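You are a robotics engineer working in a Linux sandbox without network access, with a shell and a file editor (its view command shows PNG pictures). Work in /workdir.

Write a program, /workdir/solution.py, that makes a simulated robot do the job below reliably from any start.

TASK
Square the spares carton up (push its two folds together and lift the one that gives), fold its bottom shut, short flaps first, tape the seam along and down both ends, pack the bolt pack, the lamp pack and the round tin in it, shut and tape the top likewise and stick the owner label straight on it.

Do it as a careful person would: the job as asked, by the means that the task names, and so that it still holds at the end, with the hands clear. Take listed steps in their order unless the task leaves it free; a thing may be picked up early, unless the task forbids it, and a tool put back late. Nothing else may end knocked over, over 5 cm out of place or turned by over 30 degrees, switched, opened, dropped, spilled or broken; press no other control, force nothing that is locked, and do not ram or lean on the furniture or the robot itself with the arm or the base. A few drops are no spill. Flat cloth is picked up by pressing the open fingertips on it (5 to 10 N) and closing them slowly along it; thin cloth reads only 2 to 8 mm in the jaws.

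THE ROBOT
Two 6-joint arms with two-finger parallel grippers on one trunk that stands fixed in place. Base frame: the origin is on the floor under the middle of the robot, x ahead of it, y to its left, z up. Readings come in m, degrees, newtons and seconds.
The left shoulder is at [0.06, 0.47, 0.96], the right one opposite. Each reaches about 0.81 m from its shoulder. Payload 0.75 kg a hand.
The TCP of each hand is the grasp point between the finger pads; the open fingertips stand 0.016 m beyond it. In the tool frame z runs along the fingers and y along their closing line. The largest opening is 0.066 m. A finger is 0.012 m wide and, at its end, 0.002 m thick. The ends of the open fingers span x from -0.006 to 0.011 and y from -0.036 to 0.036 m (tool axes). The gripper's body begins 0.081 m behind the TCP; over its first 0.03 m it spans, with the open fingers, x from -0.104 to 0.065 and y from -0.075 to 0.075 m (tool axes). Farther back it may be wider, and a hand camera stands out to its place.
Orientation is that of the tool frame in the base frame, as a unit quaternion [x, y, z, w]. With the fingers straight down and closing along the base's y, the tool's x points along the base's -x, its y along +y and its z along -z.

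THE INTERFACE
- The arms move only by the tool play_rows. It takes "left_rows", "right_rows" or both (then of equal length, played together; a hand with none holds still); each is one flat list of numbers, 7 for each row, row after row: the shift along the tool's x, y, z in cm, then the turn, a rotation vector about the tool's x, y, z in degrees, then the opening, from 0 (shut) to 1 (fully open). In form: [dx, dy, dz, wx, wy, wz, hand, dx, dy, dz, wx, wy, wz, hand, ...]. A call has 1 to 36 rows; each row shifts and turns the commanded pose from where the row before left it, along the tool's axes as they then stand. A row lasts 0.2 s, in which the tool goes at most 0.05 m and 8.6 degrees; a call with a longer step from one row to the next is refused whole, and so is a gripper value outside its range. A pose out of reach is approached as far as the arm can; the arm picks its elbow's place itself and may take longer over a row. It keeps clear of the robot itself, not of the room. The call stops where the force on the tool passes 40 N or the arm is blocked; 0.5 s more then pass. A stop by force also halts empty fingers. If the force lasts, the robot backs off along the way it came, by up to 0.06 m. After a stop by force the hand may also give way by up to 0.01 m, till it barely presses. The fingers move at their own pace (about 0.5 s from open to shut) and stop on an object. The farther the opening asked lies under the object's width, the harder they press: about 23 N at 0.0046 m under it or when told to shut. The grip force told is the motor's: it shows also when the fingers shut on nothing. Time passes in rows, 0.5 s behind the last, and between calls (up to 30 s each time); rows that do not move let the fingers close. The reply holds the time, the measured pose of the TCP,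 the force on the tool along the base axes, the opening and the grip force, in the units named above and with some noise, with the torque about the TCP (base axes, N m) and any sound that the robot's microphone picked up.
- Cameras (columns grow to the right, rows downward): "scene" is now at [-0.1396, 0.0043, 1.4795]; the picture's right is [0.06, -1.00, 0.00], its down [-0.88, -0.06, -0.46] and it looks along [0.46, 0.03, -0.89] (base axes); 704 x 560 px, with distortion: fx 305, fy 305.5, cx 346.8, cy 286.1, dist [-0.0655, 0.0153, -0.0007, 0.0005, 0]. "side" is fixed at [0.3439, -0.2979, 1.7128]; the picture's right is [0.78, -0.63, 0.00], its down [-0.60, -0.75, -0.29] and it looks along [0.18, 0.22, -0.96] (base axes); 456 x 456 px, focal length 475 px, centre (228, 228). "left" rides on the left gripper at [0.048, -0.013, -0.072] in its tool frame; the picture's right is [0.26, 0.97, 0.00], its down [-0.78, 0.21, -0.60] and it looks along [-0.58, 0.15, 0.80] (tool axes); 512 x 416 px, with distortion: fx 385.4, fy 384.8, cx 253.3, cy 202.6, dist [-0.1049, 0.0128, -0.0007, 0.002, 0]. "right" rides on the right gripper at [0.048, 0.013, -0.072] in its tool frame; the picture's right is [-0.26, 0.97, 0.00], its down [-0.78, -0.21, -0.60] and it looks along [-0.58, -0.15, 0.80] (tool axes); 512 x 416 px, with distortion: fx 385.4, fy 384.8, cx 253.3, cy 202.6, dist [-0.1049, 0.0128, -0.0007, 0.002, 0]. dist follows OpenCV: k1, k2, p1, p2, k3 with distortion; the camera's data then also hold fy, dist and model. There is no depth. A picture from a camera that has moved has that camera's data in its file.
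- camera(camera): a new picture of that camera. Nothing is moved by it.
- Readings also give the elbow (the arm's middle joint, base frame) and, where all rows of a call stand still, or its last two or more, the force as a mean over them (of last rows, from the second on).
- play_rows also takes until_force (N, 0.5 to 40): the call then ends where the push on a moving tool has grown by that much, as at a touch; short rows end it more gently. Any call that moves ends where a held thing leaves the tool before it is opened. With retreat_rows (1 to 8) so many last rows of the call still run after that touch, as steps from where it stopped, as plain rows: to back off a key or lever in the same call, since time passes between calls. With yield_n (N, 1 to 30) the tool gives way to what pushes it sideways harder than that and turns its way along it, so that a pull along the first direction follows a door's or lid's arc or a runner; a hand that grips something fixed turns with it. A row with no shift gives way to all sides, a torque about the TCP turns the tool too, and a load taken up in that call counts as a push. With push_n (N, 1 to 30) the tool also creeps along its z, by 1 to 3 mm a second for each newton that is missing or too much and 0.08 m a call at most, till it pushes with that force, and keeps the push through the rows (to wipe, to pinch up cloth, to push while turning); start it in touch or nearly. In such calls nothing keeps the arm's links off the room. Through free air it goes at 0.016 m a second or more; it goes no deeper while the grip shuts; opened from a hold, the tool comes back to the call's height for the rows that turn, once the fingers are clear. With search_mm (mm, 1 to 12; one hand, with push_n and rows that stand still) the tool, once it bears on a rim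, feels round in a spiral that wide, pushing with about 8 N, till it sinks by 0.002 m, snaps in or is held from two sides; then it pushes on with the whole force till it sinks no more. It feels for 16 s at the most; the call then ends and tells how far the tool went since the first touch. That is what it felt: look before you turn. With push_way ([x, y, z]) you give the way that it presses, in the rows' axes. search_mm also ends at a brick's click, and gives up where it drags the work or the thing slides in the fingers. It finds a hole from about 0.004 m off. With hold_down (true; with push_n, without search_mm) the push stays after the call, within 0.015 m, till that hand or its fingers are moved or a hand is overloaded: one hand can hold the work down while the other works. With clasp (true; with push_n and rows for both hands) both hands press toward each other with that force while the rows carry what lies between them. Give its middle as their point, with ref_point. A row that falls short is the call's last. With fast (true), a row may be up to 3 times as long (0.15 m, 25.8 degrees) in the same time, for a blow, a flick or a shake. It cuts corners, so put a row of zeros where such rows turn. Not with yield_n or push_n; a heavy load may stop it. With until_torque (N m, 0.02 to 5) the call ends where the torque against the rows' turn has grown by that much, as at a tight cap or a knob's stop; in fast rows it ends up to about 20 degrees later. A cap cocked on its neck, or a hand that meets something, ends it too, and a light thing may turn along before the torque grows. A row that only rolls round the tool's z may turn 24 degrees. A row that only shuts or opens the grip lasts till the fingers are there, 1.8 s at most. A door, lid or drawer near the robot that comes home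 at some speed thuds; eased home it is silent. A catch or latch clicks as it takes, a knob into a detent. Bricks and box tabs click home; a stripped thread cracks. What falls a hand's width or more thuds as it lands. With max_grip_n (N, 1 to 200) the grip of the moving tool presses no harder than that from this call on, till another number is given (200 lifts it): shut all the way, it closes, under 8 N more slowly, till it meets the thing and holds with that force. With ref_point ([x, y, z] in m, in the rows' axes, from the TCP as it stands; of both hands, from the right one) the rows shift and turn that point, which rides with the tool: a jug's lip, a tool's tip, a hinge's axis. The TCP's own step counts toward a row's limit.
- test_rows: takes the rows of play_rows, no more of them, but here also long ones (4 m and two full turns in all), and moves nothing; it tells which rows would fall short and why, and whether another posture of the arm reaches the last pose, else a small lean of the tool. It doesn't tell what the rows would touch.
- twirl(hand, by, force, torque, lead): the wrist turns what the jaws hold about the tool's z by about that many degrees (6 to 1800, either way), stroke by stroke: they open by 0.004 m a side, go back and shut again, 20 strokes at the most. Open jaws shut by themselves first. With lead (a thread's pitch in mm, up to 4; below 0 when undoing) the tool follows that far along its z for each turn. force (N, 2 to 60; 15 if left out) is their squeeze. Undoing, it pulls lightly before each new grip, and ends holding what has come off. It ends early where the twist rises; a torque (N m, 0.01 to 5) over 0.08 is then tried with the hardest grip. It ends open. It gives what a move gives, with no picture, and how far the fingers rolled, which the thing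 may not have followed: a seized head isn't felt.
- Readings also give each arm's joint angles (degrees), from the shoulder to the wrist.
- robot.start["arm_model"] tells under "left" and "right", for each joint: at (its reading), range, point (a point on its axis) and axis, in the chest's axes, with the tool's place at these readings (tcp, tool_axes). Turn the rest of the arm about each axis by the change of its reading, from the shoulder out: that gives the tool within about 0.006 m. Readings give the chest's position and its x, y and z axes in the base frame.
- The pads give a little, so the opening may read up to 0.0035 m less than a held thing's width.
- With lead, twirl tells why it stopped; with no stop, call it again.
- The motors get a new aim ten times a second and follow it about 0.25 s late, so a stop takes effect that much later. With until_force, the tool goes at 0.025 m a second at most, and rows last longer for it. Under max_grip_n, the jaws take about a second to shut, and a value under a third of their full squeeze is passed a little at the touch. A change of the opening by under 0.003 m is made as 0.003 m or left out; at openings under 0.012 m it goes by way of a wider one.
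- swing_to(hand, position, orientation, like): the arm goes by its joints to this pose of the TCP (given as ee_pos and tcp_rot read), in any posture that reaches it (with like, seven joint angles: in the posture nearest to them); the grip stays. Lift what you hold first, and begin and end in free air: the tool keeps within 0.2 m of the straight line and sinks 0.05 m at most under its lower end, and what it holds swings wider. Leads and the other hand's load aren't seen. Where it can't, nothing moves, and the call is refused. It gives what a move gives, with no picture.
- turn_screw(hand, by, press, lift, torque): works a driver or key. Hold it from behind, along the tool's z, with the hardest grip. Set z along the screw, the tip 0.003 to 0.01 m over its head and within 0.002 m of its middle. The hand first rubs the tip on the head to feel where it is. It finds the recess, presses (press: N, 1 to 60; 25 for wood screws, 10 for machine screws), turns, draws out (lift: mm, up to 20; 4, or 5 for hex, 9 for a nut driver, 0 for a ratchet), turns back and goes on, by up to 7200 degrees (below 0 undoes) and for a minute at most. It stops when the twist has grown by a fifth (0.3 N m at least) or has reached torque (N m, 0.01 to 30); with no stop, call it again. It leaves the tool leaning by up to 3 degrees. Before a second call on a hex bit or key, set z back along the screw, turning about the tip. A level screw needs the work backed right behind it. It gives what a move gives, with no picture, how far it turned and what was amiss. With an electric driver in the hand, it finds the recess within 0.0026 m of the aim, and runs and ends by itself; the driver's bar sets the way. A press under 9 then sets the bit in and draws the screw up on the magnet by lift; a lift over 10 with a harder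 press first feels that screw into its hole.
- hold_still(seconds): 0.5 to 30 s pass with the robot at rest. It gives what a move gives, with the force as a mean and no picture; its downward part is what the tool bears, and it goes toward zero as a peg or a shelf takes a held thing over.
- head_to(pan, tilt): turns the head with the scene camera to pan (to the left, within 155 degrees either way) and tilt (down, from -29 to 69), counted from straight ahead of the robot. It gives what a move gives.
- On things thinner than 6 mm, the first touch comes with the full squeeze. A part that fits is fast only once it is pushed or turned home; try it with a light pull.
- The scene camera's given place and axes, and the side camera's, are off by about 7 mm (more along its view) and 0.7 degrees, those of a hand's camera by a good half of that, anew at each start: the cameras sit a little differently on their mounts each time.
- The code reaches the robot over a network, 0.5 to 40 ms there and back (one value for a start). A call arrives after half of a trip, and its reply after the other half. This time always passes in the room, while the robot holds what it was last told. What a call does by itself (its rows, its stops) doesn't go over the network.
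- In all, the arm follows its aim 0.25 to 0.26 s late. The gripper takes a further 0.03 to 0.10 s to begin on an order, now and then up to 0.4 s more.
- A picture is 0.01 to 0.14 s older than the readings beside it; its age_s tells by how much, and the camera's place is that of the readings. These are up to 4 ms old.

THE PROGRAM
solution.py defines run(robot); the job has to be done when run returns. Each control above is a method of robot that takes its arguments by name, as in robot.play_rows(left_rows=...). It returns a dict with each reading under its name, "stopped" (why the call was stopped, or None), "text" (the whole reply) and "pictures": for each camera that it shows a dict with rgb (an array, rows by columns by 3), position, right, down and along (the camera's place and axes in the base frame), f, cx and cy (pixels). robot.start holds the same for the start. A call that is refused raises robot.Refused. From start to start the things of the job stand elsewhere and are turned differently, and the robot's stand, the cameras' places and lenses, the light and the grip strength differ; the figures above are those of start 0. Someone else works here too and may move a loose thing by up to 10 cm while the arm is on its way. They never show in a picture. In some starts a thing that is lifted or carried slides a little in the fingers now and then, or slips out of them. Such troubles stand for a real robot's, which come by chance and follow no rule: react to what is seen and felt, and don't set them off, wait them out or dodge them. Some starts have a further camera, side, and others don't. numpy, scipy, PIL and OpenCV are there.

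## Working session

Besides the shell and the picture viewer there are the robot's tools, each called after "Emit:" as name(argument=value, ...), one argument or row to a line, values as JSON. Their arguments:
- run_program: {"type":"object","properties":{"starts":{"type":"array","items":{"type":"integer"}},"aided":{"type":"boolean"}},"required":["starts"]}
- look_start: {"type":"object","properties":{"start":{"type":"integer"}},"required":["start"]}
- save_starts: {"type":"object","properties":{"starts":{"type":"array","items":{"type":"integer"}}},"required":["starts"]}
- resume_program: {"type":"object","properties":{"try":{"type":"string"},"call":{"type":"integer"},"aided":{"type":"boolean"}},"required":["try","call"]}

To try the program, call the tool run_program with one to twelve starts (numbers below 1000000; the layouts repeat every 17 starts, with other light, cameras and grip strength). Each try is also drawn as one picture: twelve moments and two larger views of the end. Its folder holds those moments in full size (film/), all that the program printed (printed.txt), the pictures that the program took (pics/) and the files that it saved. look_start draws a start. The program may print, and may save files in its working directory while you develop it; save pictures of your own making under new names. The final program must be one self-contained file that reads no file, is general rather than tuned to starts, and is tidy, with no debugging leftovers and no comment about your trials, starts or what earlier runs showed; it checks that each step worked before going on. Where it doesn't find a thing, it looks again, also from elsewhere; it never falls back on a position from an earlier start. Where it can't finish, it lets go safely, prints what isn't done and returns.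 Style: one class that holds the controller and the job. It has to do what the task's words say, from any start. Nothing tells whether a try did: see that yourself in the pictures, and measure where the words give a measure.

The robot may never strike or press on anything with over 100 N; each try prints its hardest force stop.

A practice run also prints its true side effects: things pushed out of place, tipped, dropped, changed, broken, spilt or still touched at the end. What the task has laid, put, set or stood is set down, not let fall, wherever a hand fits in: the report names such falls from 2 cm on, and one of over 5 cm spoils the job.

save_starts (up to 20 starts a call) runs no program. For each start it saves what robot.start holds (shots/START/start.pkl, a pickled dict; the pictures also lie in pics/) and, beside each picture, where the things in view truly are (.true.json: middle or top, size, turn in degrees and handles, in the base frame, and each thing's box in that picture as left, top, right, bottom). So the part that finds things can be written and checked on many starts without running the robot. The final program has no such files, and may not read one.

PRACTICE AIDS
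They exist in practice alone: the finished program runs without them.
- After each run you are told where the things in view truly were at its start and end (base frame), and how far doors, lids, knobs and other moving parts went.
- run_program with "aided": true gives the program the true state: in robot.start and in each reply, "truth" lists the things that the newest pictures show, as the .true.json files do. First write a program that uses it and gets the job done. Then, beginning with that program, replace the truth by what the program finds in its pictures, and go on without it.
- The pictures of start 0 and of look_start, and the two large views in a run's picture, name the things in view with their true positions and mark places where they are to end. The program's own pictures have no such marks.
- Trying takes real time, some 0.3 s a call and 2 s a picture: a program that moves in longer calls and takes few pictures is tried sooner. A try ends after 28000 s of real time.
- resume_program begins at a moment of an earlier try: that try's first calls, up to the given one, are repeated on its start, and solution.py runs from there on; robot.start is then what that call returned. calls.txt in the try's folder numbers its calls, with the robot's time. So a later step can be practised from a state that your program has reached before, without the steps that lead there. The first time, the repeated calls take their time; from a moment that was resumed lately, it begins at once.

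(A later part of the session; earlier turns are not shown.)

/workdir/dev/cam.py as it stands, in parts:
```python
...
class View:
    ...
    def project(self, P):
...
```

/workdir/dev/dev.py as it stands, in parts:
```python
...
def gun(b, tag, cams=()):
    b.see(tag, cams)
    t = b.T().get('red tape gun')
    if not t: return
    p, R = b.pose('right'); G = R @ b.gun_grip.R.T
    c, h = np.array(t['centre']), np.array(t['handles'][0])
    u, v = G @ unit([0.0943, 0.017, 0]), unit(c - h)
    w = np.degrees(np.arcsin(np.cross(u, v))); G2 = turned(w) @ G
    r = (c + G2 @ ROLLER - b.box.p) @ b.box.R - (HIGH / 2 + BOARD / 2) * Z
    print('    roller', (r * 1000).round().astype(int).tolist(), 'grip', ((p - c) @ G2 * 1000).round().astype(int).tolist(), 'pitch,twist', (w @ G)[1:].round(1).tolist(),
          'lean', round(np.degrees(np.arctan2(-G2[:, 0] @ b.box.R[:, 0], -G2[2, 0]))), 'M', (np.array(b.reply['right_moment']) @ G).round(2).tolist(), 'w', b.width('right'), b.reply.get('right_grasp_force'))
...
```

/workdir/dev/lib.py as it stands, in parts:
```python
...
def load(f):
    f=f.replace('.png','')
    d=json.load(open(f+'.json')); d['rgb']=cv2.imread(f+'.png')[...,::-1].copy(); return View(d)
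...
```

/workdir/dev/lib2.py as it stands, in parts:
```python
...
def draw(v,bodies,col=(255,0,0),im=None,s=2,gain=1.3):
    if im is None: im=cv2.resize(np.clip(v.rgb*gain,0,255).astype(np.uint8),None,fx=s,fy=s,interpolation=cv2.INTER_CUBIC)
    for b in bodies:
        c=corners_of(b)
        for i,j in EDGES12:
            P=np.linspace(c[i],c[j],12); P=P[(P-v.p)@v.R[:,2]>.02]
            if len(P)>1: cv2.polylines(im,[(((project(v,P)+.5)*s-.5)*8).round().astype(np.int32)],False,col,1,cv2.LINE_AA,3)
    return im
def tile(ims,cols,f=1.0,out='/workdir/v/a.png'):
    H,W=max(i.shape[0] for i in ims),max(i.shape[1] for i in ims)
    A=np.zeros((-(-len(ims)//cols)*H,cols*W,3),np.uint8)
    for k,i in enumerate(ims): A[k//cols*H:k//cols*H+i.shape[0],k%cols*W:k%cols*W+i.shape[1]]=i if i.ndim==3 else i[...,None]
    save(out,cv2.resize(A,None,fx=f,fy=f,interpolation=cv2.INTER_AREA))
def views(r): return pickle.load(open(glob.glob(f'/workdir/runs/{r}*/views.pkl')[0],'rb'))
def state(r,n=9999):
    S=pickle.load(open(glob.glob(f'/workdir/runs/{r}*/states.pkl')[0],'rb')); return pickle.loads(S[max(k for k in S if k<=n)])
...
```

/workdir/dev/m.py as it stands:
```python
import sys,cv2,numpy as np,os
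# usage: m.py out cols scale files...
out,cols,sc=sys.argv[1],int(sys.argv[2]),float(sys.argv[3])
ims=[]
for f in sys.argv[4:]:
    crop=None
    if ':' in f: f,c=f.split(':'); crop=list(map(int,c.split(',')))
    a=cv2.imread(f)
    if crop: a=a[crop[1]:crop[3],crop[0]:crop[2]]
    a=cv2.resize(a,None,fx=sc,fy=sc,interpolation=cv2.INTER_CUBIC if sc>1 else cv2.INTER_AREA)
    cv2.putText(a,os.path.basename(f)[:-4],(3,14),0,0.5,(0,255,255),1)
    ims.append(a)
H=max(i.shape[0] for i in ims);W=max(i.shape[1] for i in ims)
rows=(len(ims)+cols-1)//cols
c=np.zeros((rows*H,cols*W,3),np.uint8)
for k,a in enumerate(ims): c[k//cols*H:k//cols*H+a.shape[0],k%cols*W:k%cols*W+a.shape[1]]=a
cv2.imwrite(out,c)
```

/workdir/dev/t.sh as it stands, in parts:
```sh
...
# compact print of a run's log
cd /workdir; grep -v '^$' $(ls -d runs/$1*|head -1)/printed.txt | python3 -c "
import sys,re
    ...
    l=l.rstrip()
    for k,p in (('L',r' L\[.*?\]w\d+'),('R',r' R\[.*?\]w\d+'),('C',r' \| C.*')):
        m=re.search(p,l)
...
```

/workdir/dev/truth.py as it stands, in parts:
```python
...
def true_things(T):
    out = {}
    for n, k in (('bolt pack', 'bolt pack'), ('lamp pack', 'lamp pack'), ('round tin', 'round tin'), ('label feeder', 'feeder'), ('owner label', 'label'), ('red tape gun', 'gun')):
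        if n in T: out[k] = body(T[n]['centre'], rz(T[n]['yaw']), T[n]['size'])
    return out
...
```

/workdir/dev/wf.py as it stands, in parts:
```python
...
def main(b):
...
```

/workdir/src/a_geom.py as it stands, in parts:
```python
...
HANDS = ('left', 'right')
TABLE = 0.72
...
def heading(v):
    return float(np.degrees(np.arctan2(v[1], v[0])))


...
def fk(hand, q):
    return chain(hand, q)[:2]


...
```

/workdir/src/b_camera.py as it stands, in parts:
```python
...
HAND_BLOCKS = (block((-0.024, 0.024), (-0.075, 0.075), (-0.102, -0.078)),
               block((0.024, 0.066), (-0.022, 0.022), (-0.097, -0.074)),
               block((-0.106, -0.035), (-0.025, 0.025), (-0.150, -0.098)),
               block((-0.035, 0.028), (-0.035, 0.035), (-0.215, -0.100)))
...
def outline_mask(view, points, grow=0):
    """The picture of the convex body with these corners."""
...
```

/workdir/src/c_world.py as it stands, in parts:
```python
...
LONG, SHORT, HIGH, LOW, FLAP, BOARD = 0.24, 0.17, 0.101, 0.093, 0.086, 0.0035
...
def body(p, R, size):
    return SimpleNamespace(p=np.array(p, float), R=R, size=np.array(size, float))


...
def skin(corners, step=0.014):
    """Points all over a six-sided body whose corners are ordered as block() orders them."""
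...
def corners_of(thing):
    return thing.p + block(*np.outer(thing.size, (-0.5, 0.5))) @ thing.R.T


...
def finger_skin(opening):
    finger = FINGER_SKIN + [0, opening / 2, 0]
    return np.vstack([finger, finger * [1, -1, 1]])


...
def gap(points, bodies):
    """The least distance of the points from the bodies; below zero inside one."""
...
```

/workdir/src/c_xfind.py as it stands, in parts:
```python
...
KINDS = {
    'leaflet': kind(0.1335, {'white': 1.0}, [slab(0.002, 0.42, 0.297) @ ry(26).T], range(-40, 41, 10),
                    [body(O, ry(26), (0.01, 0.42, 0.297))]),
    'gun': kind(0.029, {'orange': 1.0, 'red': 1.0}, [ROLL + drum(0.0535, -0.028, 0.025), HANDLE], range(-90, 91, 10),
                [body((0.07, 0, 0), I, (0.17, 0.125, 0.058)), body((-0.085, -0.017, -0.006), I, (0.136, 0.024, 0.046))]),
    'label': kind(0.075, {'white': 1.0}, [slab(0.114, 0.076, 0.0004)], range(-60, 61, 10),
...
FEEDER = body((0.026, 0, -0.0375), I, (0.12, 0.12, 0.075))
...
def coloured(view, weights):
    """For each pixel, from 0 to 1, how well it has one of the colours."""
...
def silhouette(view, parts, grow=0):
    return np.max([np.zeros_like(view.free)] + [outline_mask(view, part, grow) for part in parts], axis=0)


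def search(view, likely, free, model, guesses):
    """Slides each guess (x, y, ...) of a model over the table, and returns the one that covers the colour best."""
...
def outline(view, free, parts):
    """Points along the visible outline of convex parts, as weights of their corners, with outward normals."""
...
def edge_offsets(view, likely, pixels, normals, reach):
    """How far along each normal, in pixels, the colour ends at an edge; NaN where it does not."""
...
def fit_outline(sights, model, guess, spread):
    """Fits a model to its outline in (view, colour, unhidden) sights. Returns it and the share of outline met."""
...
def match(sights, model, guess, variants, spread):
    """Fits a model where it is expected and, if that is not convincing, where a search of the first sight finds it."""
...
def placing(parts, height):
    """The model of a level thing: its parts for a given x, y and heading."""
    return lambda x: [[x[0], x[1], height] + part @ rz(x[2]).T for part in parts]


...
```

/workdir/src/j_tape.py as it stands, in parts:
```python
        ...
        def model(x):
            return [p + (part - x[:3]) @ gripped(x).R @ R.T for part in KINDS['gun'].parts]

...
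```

```bash
cd /workdir && cat > dev/t.py <<'E'
import sys,re,glob
# t.py RUN [from-call [to-call]] : compact log; only what changed
a=sys.argv; lo=int(a[2]) if len(a)>2 else 0; hi=int(a[3]) if len(a)>3 else 9999
for d in sorted(glob.glob(f'/workdir/runs/{a[1]}*')):
    print('==',d[14:]); last={}; fl={}; n=0; out=[]
    L=[l.rstrip() for l in open(d+'/printed.txt') if l.strip()]
    top=max([int(m[1]) for l in L if (m:=re.match(r' *#(\d+)',l))]+[0]); l0=lo if lo>=0 else top+lo
    for l in L:
        m=re.match(r' *#(\d+)',l)
        if m: n=int(m[1])
        for k,p in (('L',r' L\[.*?\]w\d+'),('R',r' R\[.*?\]w\d+'),('C',r' \| C\[.*? s\d+')):
            m=re.search(p,l)
            if m:
                v=[int(x) for x in re.findall(r'-?\d+',re.sub(r'e\[.*?\]F\[.*?\]','',m[0]))]
                if (k in last and max(abs(x-y) for x,y in zip(v,last[k]))<=2) or (k!='C' and abs(abs(v[1])-471)<12 and abs(v[2]-1056)<12): l=l.replace(m[0],'')
                else: last[k]=v
        for m in re.finditer(r' ([lrfb][tb])(-?\d+)',l):
            if abs(fl.get(m[1],0)-int(m[2]))<=3: l=l.replace(m[0],'',1)
            else: fl[m[1]]=int(m[2])
        l=re.sub(r' M \[.*','',l).replace('pitch,twist ','').replace(', ',' ').replace(' by scene:','').replace('the force on the tool passed its limit at','force')
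        if l.startswith('chose'):
            if float(l.split()[3])>0.005: continue
        if re.match(r'#\d+ \w+$',l) or l.lstrip().startswith(('~','^','File','main(b','b.steps')): continue
        if l0<=n<=hi: out.append(' '.join(l.split()))
    print('\n'.join(out))
E
python3 dev/t.py 066_start2; python3 dev/t.py 066_start6 | grep -v "q 0.[6-9]"; python3 dev/t.py 066_start1 -100 | grep -v "q 0.[6-9]"; grep chose runs/066_start4/printed.txt | tr '\n' ';' | sed 's/chose //g;s/room //g;s/cost //g'
```

```text
== 066_start2
carton C[502 -29 726] h90 r0 t90 s2 q 0.94
#32 seen roun[366 248 735]y-16 lamp[359 -394 740]y-92 bolt[512 404 737]y94 owne[535 265 795]y-90
leaflet [831.7 -26.1 0.6] q 1.00
gun [ 578.4 -366.1 9.5] q 0.93
label [537.1 271.1 0.8] q 1.00
bolt pack [513.7 409.1 -85.9] q 0.69
lamp pack [ 366.9 -388.5 -89. ] q 0.65
round tin [370.6 253.2 1.1] q 0.86
chose left room 0.0041 cost 0.0037
carton C[502 -29 726] h91 r0 t90 s2 q 0.93
#40 stopped in row 4 (left hand): force 40 N
#42 pushed L[465 145 743]e[-23 -45 7]F[-2 3 2]w0 R[473 -178 757]e[-19 62 17]F[-1 -1 -2]w46 | C[495 -35 727] h90 r-0 t90 s2
#43 gave R[474 -175 788]e[-18 63 24]F[2 -1 -5]w46
carton C[502 -29 726] h91 r0 t90 s2 q 0.93
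#46 seen L[490 202 845]e[2 2 6]F[2 -1 -3]w0 R[496 -267 876]e[3 1 13]F[0 1 -4]w46
carton C[502 -29 726] h91 r0 t90 s2 q 0.93
chose left room 0.0013 cost 0.0022
carton C[502 -29 726] h91 r0 t90 s2 q 0.94
#56 pushed L[455 140 732]e[-33 -51 -1]F[-1 2 1]w0 R[464 -175 747]e[-28 65 7]F[-2 -2 -1]w46 | C[498 -25 727] h86 r-0 t90 s2
#57 gave R[468 -171 777]e[-25 67 13]F[1 -1 -4]w46
carton C[505 -19 726] h86 r0 t90 s2 q 0.93
#60 seen L[487 201 834]e[-2 0 -2]F[0 -1 -3]w0 R[493 -270 865]e[1 -2 1]F[1 -1 -4]w46
carton C[505 -19 726] h86 r0 t90 s2 q 0.94
chose left room -0.0011 cost 0.0042
carton C[505 -19 726] h86 r0 t90 s2 q 0.94
#70 pushed L[456 144 729]e[-41 -56 -6]F[-3 3 3]w0 R[448 -163 747]e[-25 66 7]F[-2 -1 -2]w46 | C[499 1 727] h86 r-0 t90 s2
#71 gave R[451 -159 780]e[-22 68 17]F[2 1 -5]w46
carton C[506 7 726] h87 r0 t90 s2 q 0.94
#74 seen L[496 212 831]e[-1 1 -7]F[1 0 -4]w0 R[473 -258 863]e[0 -1 0]F[0 0 -3]w46
carton C[506 7 726] h87 r0 t90 s2 q 0.94
self.square_up()
raise RuntimeError('the carton does not open')
RuntimeError: the carton does not open
== 066_start6
#32 seen roun[381 454 735]y113 lamp[275 -311 740]y-100 bolt[365 253 737]y127 owne[472 293 795]y-91
leaflet [680.8 3.9 6.1] q 1.00
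label [464.1 293.6 -0.3] q 1.00
lamp pack [ 269.7 -312.3 82.4] q 0.51
lamp pack [ 269.7 -312.4 82.3] q 0.49
lamp pack by left: [450. 0. 0.] q 0.00
lamp pack by left: [450. 0. 0.] q 0.00
lamp pack by left: [450. 0. 0.] q 0.00
lamp pack by right: [ 495.6 -412.1 5.3] q 1.00
#53 pushed L[340 180 738]e[4 -1 5]F[-7 22 11]w0 R[403 -244 743]e[1 1 3]F[-3 -24 2]w46 | C[388 -35 727] h99 r-0 t90 s2
#54 gave R[404 -243 767]e[1 0 4]F[3 -20 -5]w46 | C[388 -35 739] h99 r-3 t90 s2
#55 55 L[333 167 739]e[-2 -16 6]F[0 -5 8]w0 R[389 -170 874]e[-3 6 4]F[-2 -2 -2]w46 | C[389 -38 727] h99 r0 t90 s2
#57 square L[431 64 768]e[-2 -4 3]F[3 -5 -6]w0 R[431 -194 904]e[-2 5 3]F[-6 -5 0]w46 | C[414 -114 727] h82 r0 t90 s2 lamp[260 -349 740]y-93
#60 seen L[434 145 837]e[1 -1 1]F[4 -5 -5]w0 R[432 -306 917]e[-1 -1 0]F[0 0 -4]w46 bolt[365 269 737]y127
#70 pushed L[452 97 735]e[2 -1 0]F[4 22 6]w0 R[396 -323 743]e[2 2 3]F[-7 -26 1]w46
#71 gave R[399 -320 767]e[4 3 4]F[-4 -21 -4]w46 | C[415 -112 738] h83 r-0 t90 s10
#72 55 R[405 -254 876]e[1 2 6]F[-4 -6 0]w46 | C[419 -79 793] h83 r-0 t90 s54
#74 square L[454 64 766]e[-3 -1 -1]F[6 -4 -7]w0 R[459 -196 909]e[2 3 8]F[-6 -6 3]w46 | C[445 -71 826] h90 r8 t90 s97
#77 seen L[455 141 838]e[-2 -1 0]F[5 -4 -4]w0 R[455 -302 918]e[-2 2 1]F[-1 0 -5]w46 | C[447 -73 765] h90 r-0 t90 s29
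#85 scooped R[351 -93 851]e[0 -2 -3]F[0 1 -5]w66 | C[455 -73 780] h93 r-0 t93 s36
#86 pinched R[353 -92 857]e[2 -1 3]F[1 0 -3]w4 | C[456 -64 783] h89 r-0 t116 s2 bb-14
#87 hangs R[365 -59 1031]e[0 -3 -2]F[-7 -7 -4]w3 | C[326 -45 905] h89 r-0 t4 s146 bb-2
#88 stands R[485 -58 978]e[0 -2 5]F[-10 -9 0]w3 | C[439 -44 858] h90 r-0 t2 s146
#91 seen R[485 -81 1031]e[-1 -3 2]F[0 1 -4]w40 | C[434 -45 856] h90 r0 t0 s146
#95 pinched L[431 77 970]e[0 0 -2]F[-2 4 1]w2 R[427 -167 969]e[-2 -2 -3]F[-1 -1 4]w3
#99 seen L[420 106 1030]e[-1 -1 3]F[-8 9 -3]w40 R[421 -137 1023]e[0 0 -4]F[-8 -8 -4]w40 | C[424 -14 856] h90 r0 t0 s91
#103 folded L[424 65 894]e[4 3 5]F[-3 4 5]w55 R[424 -94 890]e[3 -3 1]F[-4 -4 5]w56 lb125 rb127
#111 squeezed L[431 103 898]e[-1 -5 6]F[6 -9 0]w6 | C[423 -17 857] h91 r-1 t1 s92 lb172 rb65
#117 pinched L[502 72 972]e[-3 -1 -2]F[1 -1 0]w3 R[331 -92 974]e[-2 -1 -2]F[1 1 5]w2 lb97
#122 held L[362 67 1030]e[-1 -6 3]F[1 0 -3]w40 R[453 -148 919]e[-2 3 6]F[5 4 13]w26 | C[427 -50 856] h154 r0 t0 s92 rb91
#124 folded L[506 -15 940]e[7 -4 35]F[2 2 38]w63 R[453 -152 918]e[-1 -1 5]F[1 0 13]w26 | C[431 -53 857] h152 r0 t0 s92 bb55 ft4
self.shut()
self.fold_long_flaps(**self.turn_carton(self.depth - 0.01 -0.05 SEAM))
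first = self.fold_over_edge('left' 3 -0.06)
raise RuntimeError('a long flap does not go down')
RuntimeError: a long flap does not go down
== 066_start1
#152 seen R[491 -399 825]e[-2 1 0]F[-1 -1 -3]w50 | C[436 -41 856] h157 r-0 t0 s92
tape {'the seam': 1.0 'the near end': 1.0 'the far end': 0.004168960265815258}
#157 roll L[454 63 869]e[-1 2 0]F[-3 14 2]w66 R[367 -131 870]e[-1 -2 1]F[-8 -14 5]w66
#158 roll L[502 51 893]e[0 2 0]F[-9 14 4]w66 R[484 -161 895]e[1 -2 2]F[-9 -13 3]w66 | C[475 -48 872] h-6 r86 t86 s88
#159 roll L[502 64 871]e[0 0 0]F[10 -4 -6]w66 R[483 -173 874]e[1 0 2]F[7 2 -6]w66 | C[478 -48 843] h-93 r88 t90 s88
#160 roll L[460 68 871]e[0 0 0]F[8 -3 -6]w66 R[440 -170 873]e[1 0 2]F[6 1 -5]w66
#161 roll L[460 56 870]e[2 3 -1]F[-7 16 5]w66 R[444 -157 876]e[4 -2 4]F[-5 -13 6]w66 | C[482 -47 845] h-93 r89 t90 s88
#162 roll L[476 52 825]e[-3 0 -3]F[-9 16 4]w66 R[465 -160 830]e[4 -3 2]F[-8 -15 3]w66 | C[440 -48 799] h175 r-0 t1 s88 lb90
#163 roll L[480 63 809]e[0 0 0]F[8 -4 -6]w66 R[461 -169 810]e[2 0 1]F[6 2 -6]w66 | C[440 -47 772] h175 r0 t0 s88
#164 roll L[482 81 874]e[0 1 -1]F[-1 1 -4]w66 R[458 -184 877]e[0 1 2]F[0 -1 -6]w66
#171 pinched L[363 44 889]e[1 0 -2]F[0 0 7]w3 R[508 -143 892]e[0 1 0]F[3 2 6]w3
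#176 seen | C[415 11 772] h91 r-0 t0 s88
round tin by left: [321. 301.6 0.1] q 1.00
#183 gripped L[316 292 751]e[0 -2 0]F[-3 4 2]w53
#185 lifted L[317 293 831]e[0 -1 0]F[0 2 -5]w53 roun[319 306 816]y-167
#192 down L[420 -62 764]e[1 0 -1]F[-7 9 3]w53 roun[422 -72 749]y44
#194 set L[424 -76 758]e[4 0 1]F[-10 11 4]w53 | C[415 7 772] h91 r-0 t0 s88 roun[426 -86 743]y44
#197 out L[422 -63 887]e[3 -1 -1]F[-1 1 -4]w61
lamp pack [ 328.3 -324.6 88.5] q 0.59
lamp pack by right: [ 327.9 -325. 86.3] q 1.00
#205 stopped in row 6 (right hand): force 40 N
#207 gripped R[332 -319 775]e[1 0 1]F[0 1 -5]w51 lamp[389 -303 743]y-91
#209 lifted R[329 -321 844]e[1 1 4]F[0 0 -5]w24 lamp[390 -303 740]y-91
#213 down R[447 -27 775]e[0 -1 0]F[1 2 3]w0
#215 set R[446 -38 768]e[0 1 1]F[1 2 2]w0
#218 out R[446 -27 898]e[-1 -1 1]F[0 -1 -4]w52
bolt pack by left: [428.2 384.1 -79.6] q 1.00
#227 gripped L[428 389 756]e[0 0 1]F[-2 -1 3]w50
#229 lifted L[426 389 833]e[-1 0 -2]F[0 0 -6]w50 bolt[422 384 815]y-80
#233 down L[448 26 771]e[3 -2 2]F[-1 0 1]w50 bolt[456 28 752]y0
#235 set L[447 14 764]e[2 -3 2]F[-7 11 1]w50 bolt[455 17 744]y1
#238 out L[447 26 896]e[2 -2 3]F[0 -1 -4]w56 bolt[455 17 741]y1
#245 folded L[447 80 832]e[27 4 28]F[-7 10 22]w56 R[425 -78 804]e[6 0 0]F[-6 -8 4]w56 bt-9 lt126 rt94
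self.shut()
self.fold_short_flaps()
raise RuntimeError('a short flap does not go down')
RuntimeError: a short flap does not go down
left 0.0150 0.0042;right 0.0080 0.0024;right 0.0130 0.0045;left 0.0150 0.0000;right 0.0150 0.0000;left 0.0100 0.0012;left 0.0150 0.0030;right 0.0150 0.0000;left 0.0150 0.0018;right 0.0150 0.0000;right 0.0150 0.0000;right 0.0133 0.0022;right 0.0300 0.0000;left 0.0150 0.0015;right 0.0150 0.0000;left 0.0150 0.0001;right 0.0150 0.0017;left 0.0150 0.0012;left 0.0100 0.0012;left 0.0150 0.0015;right 0.0150 0.0000;left 0.0150 0.0018;right 0.0150 0.0000;right 0.0150 0.0000;right 0.0150 0.0000;right 0.0150 0.0000;right 0.0300 0.0000;left 0.0150 0.0000;
```

```bash
cd /workdir && cat > /tmp/b.py <<'E'
exec(open('/workdir/dev/lib2.py').read())
def at(r,n,cam): return min([v for v in views(r) if v.camera==cam],key=lambda v:abs(v.n-n))
ims=[]
for r,n in (('066_start4',136),('066_start1',155),('066_start4',291)):
    v=at(r,n,'right'); b=state(r,v.n)['box']; im=v.rgb.copy()
    for d in (.012,.034): cv2.circle(im,tuple(project(v,b.p+b.R@[-LONG/2-BOARD,0,(HIGH+BOARD)/2-d]).round().astype(int).tolist()),3,(0,0,255),-1)
    ims.append(im)
ims.append(at('066_start1',204,'right').rgb)
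ims.append(cv2.resize(at('066_start4',290,'scene').rgb[190:380,230:464],(512,416),interpolation=cv2.INTER_CUBIC))
ims.append(cv2.resize(at('066_start4',317,'scene').rgb[190:380,230:464],(512,416),interpolation=cv2.INTER_CUBIC))
ims.append(cv2.resize(at('066_start6',33,'scene').rgb[170:414,250:550],(512,416),interpolation=cv2.INTER_CUBIC))
ims.append(cv2.resize(at('066_start2',38,'scene').rgb[170:414,200:500],(512,416),interpolation=cv2.INTER_CUBIC))
ims.append(cv2.resize(at('066_start6',49,'scene').rgb[170:414,200:500],(512,416),interpolation=cv2.INTER_CUBIC))
tile(ims,3,.9)
E
rm -f v/a.png; timeout 100 python3 /tmp/b.py; sed -n '34,42p' runs/066_start2/calls.txt | tr '\n' ';'; sed -n '200,206p' runs/066_start1/calls.txt | tr '\n' ';'
```

```text
34 46.4 s play_rows;35 46.4 s camera;36 48.1 s play_rows;37 48.9 s play_rows;38 49.6 s play_rows;39 50.3 s play_rows;40 51.5 s play_rows;41 53.2 s play_rows;42 55.7 s play_rows;200 360.7 s camera;201 361.3 s camera;202 365.6 s play_rows;203 366.3 s play_rows;204 366.3 s camera;205 368.6 s play_rows;206 369.4 s play_rows;
```

View /workdir/v/a.png

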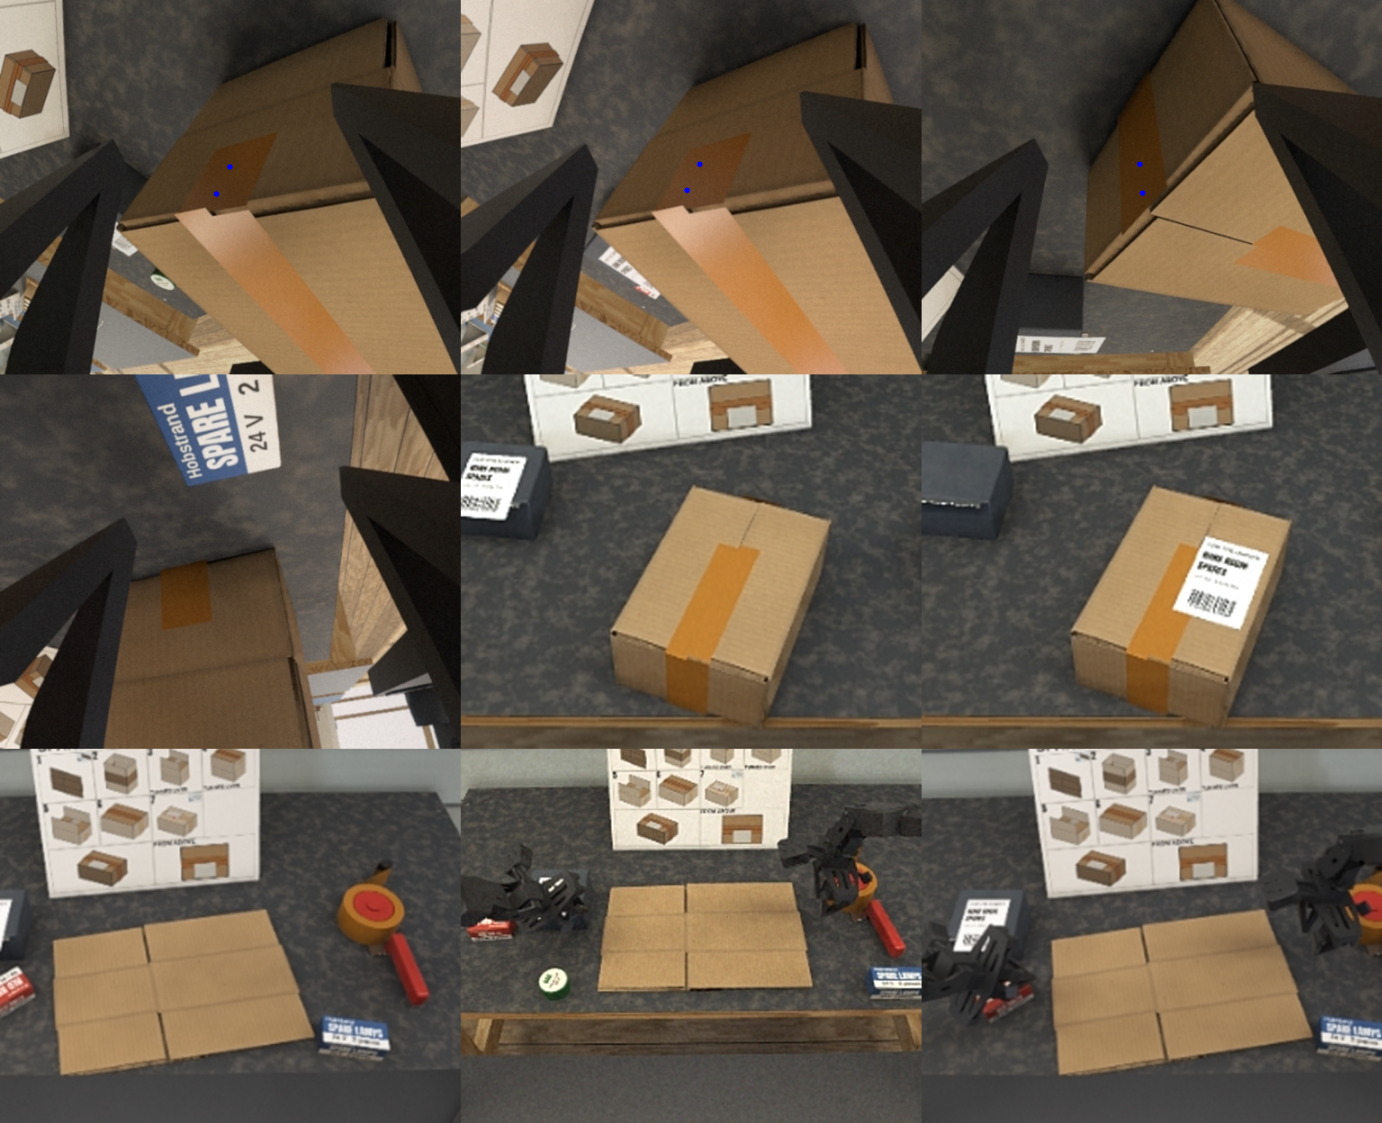

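```bash
cd /workdir && ls runs/066_start2/film/ | tr '\n' ' '; cat > /tmp/b.py <<'E'
exec(open('/workdir/dev/lib2.py').read())
for r in ('066_start2','066_start6','066_start4','066_start1'):
    S=pickle.load(open(glob.glob(f'/workdir/runs/{r}*/states.pkl')[0],'rb')); last=None
    for n in sorted(S):
        if n>85: break
        s=pickle.loads(S[n]); z=[round(1000*s['arm'][h].shift[2],1) for h in HANDS]
        if z!=last: print(r,n,z,[ (1000*s['arm'][h].shift[:2]).round(1).tolist() for h in HANDS],s['arm']['left'].q.round(), fk('left',s['arm']['left'].q)[1][:,2].round(2), fk('left',s['arm']['left'].q)[1][:,0].round(2))
        last=z
E
timeout 100 python3 /tmp/b.py; rm -f v/a.png; F=(runs/066_start2/film/*); python3 dev/m.py v/a.png 2 1 ${F[6]} ${F[8]}
```

```text
00_0s.png 01_10s.png 02_23s.png 03_40s.png 04_46s.png 05_58s.png 06_61s.png 07_69s.png 08_77s.png 09_85s.png 10_94s.png 11_95s.png 066_start2 2 [np.float64(0.0), np.float64(0.0)] [[0.0, 0.0], [0.0, 0.0]] [  0. -25. 115.   0.  88.   0.] [ 0.03  0.   -1.  ] [-1.    0.   -0.03]
066_start2 32 [np.float64(-1.2), np.float64(-2.1)] [[0.0, -1.0], [-0.0, 1.0]] [ -0. -25. 115.  -0.  86.   0.] [ 0.06  0.   -1.  ] [-1.   -0.02 -0.06]
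066_start2 41 [np.float64(-38.3), np.float64(-10.3)] [[0.0, -1.0], [-0.0, 1.0]] [ 29.  34. 117. -24. -21.  75.] [ 0.57 -0.48 -0.67] [-0.82 -0.44 -0.37]
066_start2 55 [np.float64(-34.9), np.float64(-6.5)] [[0.0, -1.0], [-0.0, 1.0]] [ 27.  36. 117. -31. -25.  95.] [ 0.55 -0.53 -0.65] [-0.78 -0.61 -0.17]
066_start2 69 [np.float64(-51.3), np.float64(-4.0)] [[0.0, -1.0], [-0.0, 1.0]] [ 24.  33. 116. -49. -24.  92.] [ 0.51 -0.56 -0.65] [-0.86 -0.37 -0.35]
066_start6 2 [np.float64(0.0), np.float64(0.0)] [[0.0, 0.0], [0.0, 0.0]] [  0. -25. 115.  -0.  88.   0.] [ 0.03  0.   -1.  ] [-1.    0.   -0.03]
066_start6 32 [np.float64(3.6), np.float64(3.0)] [[0.2, 2.8], [-0.2, -2.8]] [ -1. -25. 115.   3.  90.   0.] [-0.   -0.06 -1.  ] [-1.   -0.02  0.  ]
066_start6 52 [np.float64(3.5), np.float64(2.5)] [[0.2, 2.8], [-0.2, -2.8]] [ 46.  35. 139.   1. -38.  90.] [ 0.49 -0.5  -0.71] [-0.72 -0.7  -0.  ]
066_start6 69 [np.float64(4.0), np.float64(2.1)] [[0.2, 2.8], [-0.2, -2.8]] [  36.   44.   99. -101.  -19.   -4.] [ 0.22 -0.56 -0.8 ] [ 0.86  0.49 -0.11]
066_start4 2 [np.float64(0.0), np.float64(0.0)] [[0.0, 0.0], [0.0, 0.0]] [  0. -25. 115.   0.  88.   0.] [ 0.03  0.   -1.  ] [-1.    0.   -0.03]
066_start4 32 [np.float64(-3.8), np.float64(4.5)] [[-0.1, 2.0], [0.1, -2.0]] [  1. -25. 115.  -1.  88.  -0.] [ 0.04  0.02 -1.  ] [-1.    0.02 -0.04]
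066_start4 41 [np.float64(-2.6), np.float64(2.7)] [[-0.1, 2.0], [0.1, -2.0]] [30. 44. 90. 28. 32. 90.] [ 0.13 -0.36 -0.93] [-0.16 -0.93  0.34]
066_start1 2 [np.float64(0.0), np.float64(0.0)] [[0.0, 0.0], [0.0, 0.0]] [  0. -25. 115.   0.  88.   0.] [ 0.03  0.   -1.  ] [-1.    0.   -0.03]
066_start1 32 [np.float64(0.7), np.float64(4.8)] [[-0.0, 1.1], [0.0, -1.1]] [  2. -25. 115.  -3.  86.  -1.] [ 0.07  0.05 -1.  ] [-1.    0.05 -0.07]
066_start1 38 [np.float64(-4.1), np.float64(-4.9)] [[-0.0, 1.1], [0.0, -1.1]] [ 33.  39. 126. -21. -36.  56.] [ 0.52 -0.58 -0.63] [-0.84 -0.2  -0.51]
066_start1 52 [np.float64(-2.5), np.float64(-1.2)] [[-0.0, 1.1], [0.0, -1.1]] [ 36.  39. 124. -13. -35.  54.] [ 0.54 -0.56 -0.63] [-0.83 -0.23 -0.51]
```

View /workdir/v/a.png

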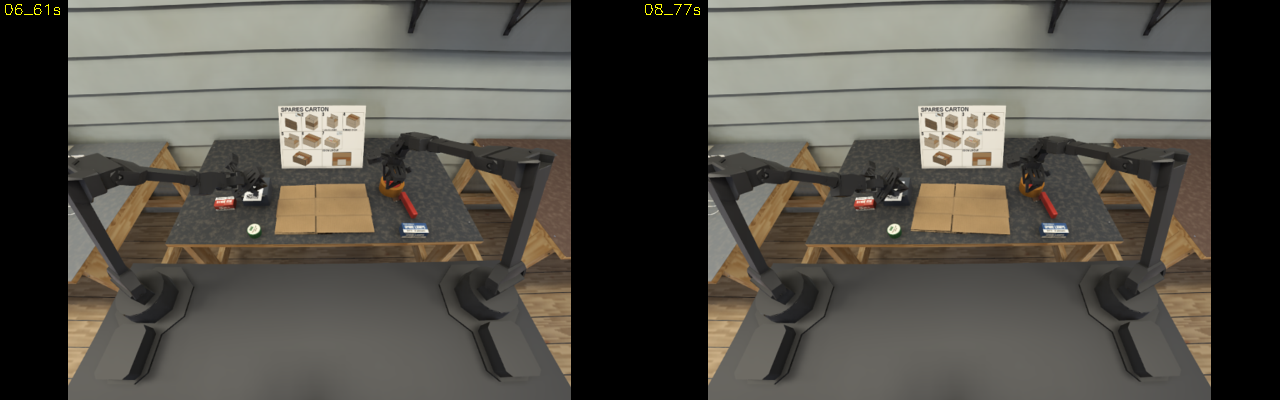

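```bash
cd /workdir && cat > /tmp/b.py <<'E'
exec(open('/workdir/dev/lib2.py').read())
for n in (39,40):
    s=state('066_start2',n); a=s['arm']['left']; p,R=fk('left',a.q); p=p+a.shift; print(n,p,a.q.round())
B={k:[body(t.p+t.R@q.p,t.R@q.R,q.size) for q in (KINDS[k].solids if k in KINDS else [FEEDER])] for k,t in s['things'].items()}
parts={'fingers':finger_skin(0),**{f'block{i}':skin(c) for i,c in enumerate(HAND_BLOCKS)}}
for k,b in B.items():
    print(k,{n:round(1000*gap(p+P@R.T,b)) for n,P in parts.items()})
S=pickle.load(open('/workdir/shots/2/start.pkl','rb'))
v=[v for v in views('066_start2') if v.camera=='left']
ims=[draw(w,B['feeder']+B['label'],s=1) for w in v if outline_mask(w,corners_of(B['feeder'][0])).sum()>12000][:3]
tile(ims,3,1)
E
rm -f v/a.png; timeout 100 python3 /tmp/b.py
```

```text
39 [0.4883 0.1973 0.7513] [ 29.  38. 116. -21. -24.  72.]
40 [0.4942 0.1783 0.7721] [ 31.  37. 115. -20. -25.  70.]
leaflet {'fingers': 100, 'block0': 100, 'block1': 100, 'block2': 100, 'block3': 100}
gun {'fingers': 100, 'block0': 100, 'block1': 100, 'block2': 100, 'block3': 100}
label {'fingers': -1, 'block0': 15, 'block1': 51, 'block2': 38, 'block3': 34}
feeder {'fingers': 10, 'block0': 38, 'block1': 73, 'block2': 50, 'block3': 51}
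bolt pack {'fingers': 100, 'block0': 88, 'block1': 100, 'block2': 100, 'block3': 100}
lamp pack {'fingers': 100, 'block0': 100, 'block1': 100, 'block2': 100, 'block3': 100}
round tin {'fingers': 51, 'block0': 26, 'block1': 37, 'block2': 100, 'block3': 50}
```

View /workdir/v/a.png

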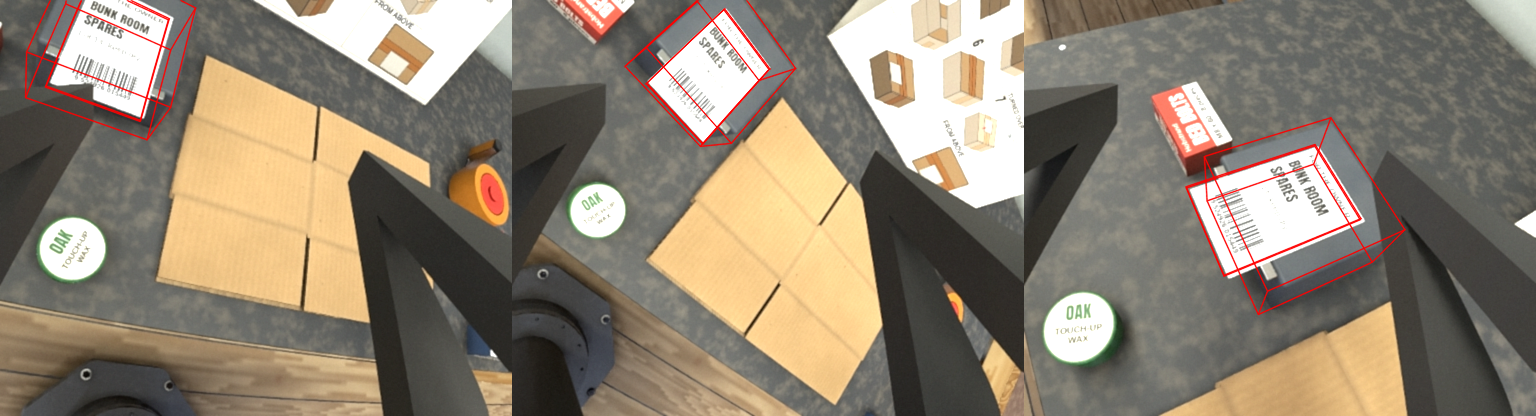

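```bash
cd /workdir && cat > /tmp/b.py <<'E'
exec(open('/workdir/dev/lib2.py').read())
ims=[];ms=[]
for r in ('066_start1','066_start2','066_start4','066_start6'):
    v=[v for v in views(r) if v.camera=='scene'][2]; th=true_things(v.truth)
    for name in ('lamp pack','bolt pack'):
        k=KINDS[name]; model=placing(k.parts,TABLE+k.height); L=coloured(v,k.colours); t=th[name]
        x,q=fit_outline([(v,L,v.free)],model,[*t.p[:2],heading(t.R[:,0])],(.02,.02,8))
        P=model(x); w,n=outline(v,v.free,P); px=project(v,w@P[0]); o=edge_offsets(v,L,px,n,2.0); m=silhouette(v,P)
        print(r,name,round(q,2),len(o),np.isnan(o).sum(),'cover',round(L[m>0].mean(),2))
        c=project(v,t.p).round().astype(int); S=6; sl=np.s_[c[1]-22:c[1]+22,c[0]-32:c[0]+32]
        for src,out in ((np.clip(v.rgb*1.5,0,255).astype(np.uint8),ims),(np.repeat((L*255).astype(np.uint8)[...,None],3,2),ms)):
            im=cv2.resize(src[sl],None,fx=S,fy=S,interpolation=cv2.INTER_NEAREST)
            for p,nn,oo in zip(px,n,o): cv2.circle(im,tuple((((p+nn*np.nan_to_num(oo))-c+[32.5,22.5])*S).round().astype(int).tolist()),2,(255,0,255) if np.isnan(oo) else (0,255,0) if abs(oo)<1 else (255,255,0),-1)
            out.append(im)
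tile(ims[::2]+ms[::2]+ims[1::2]+ms[1::2],4,.85)
E
rm -f v/a.png; timeout 100 python3 /tmp/b.py
```

```text
066_start1 lamp pack 0.59 92 30 cover 0.52
066_start1 bolt pack 0.66 82 5 cover 0.74
066_start2 lamp pack 0.7 90 19 cover 0.51
066_start2 bolt pack 0.65 82 0 cover 0.74
066_start4 lamp pack 0.72 90 14 cover 0.57
066_start4 bolt pack 0.72 82 0 cover 0.8
066_start6 lamp pack 0.47 92 34 cover 0.49
066_start6 bolt pack 0.73 82 1 cover 0.78
```

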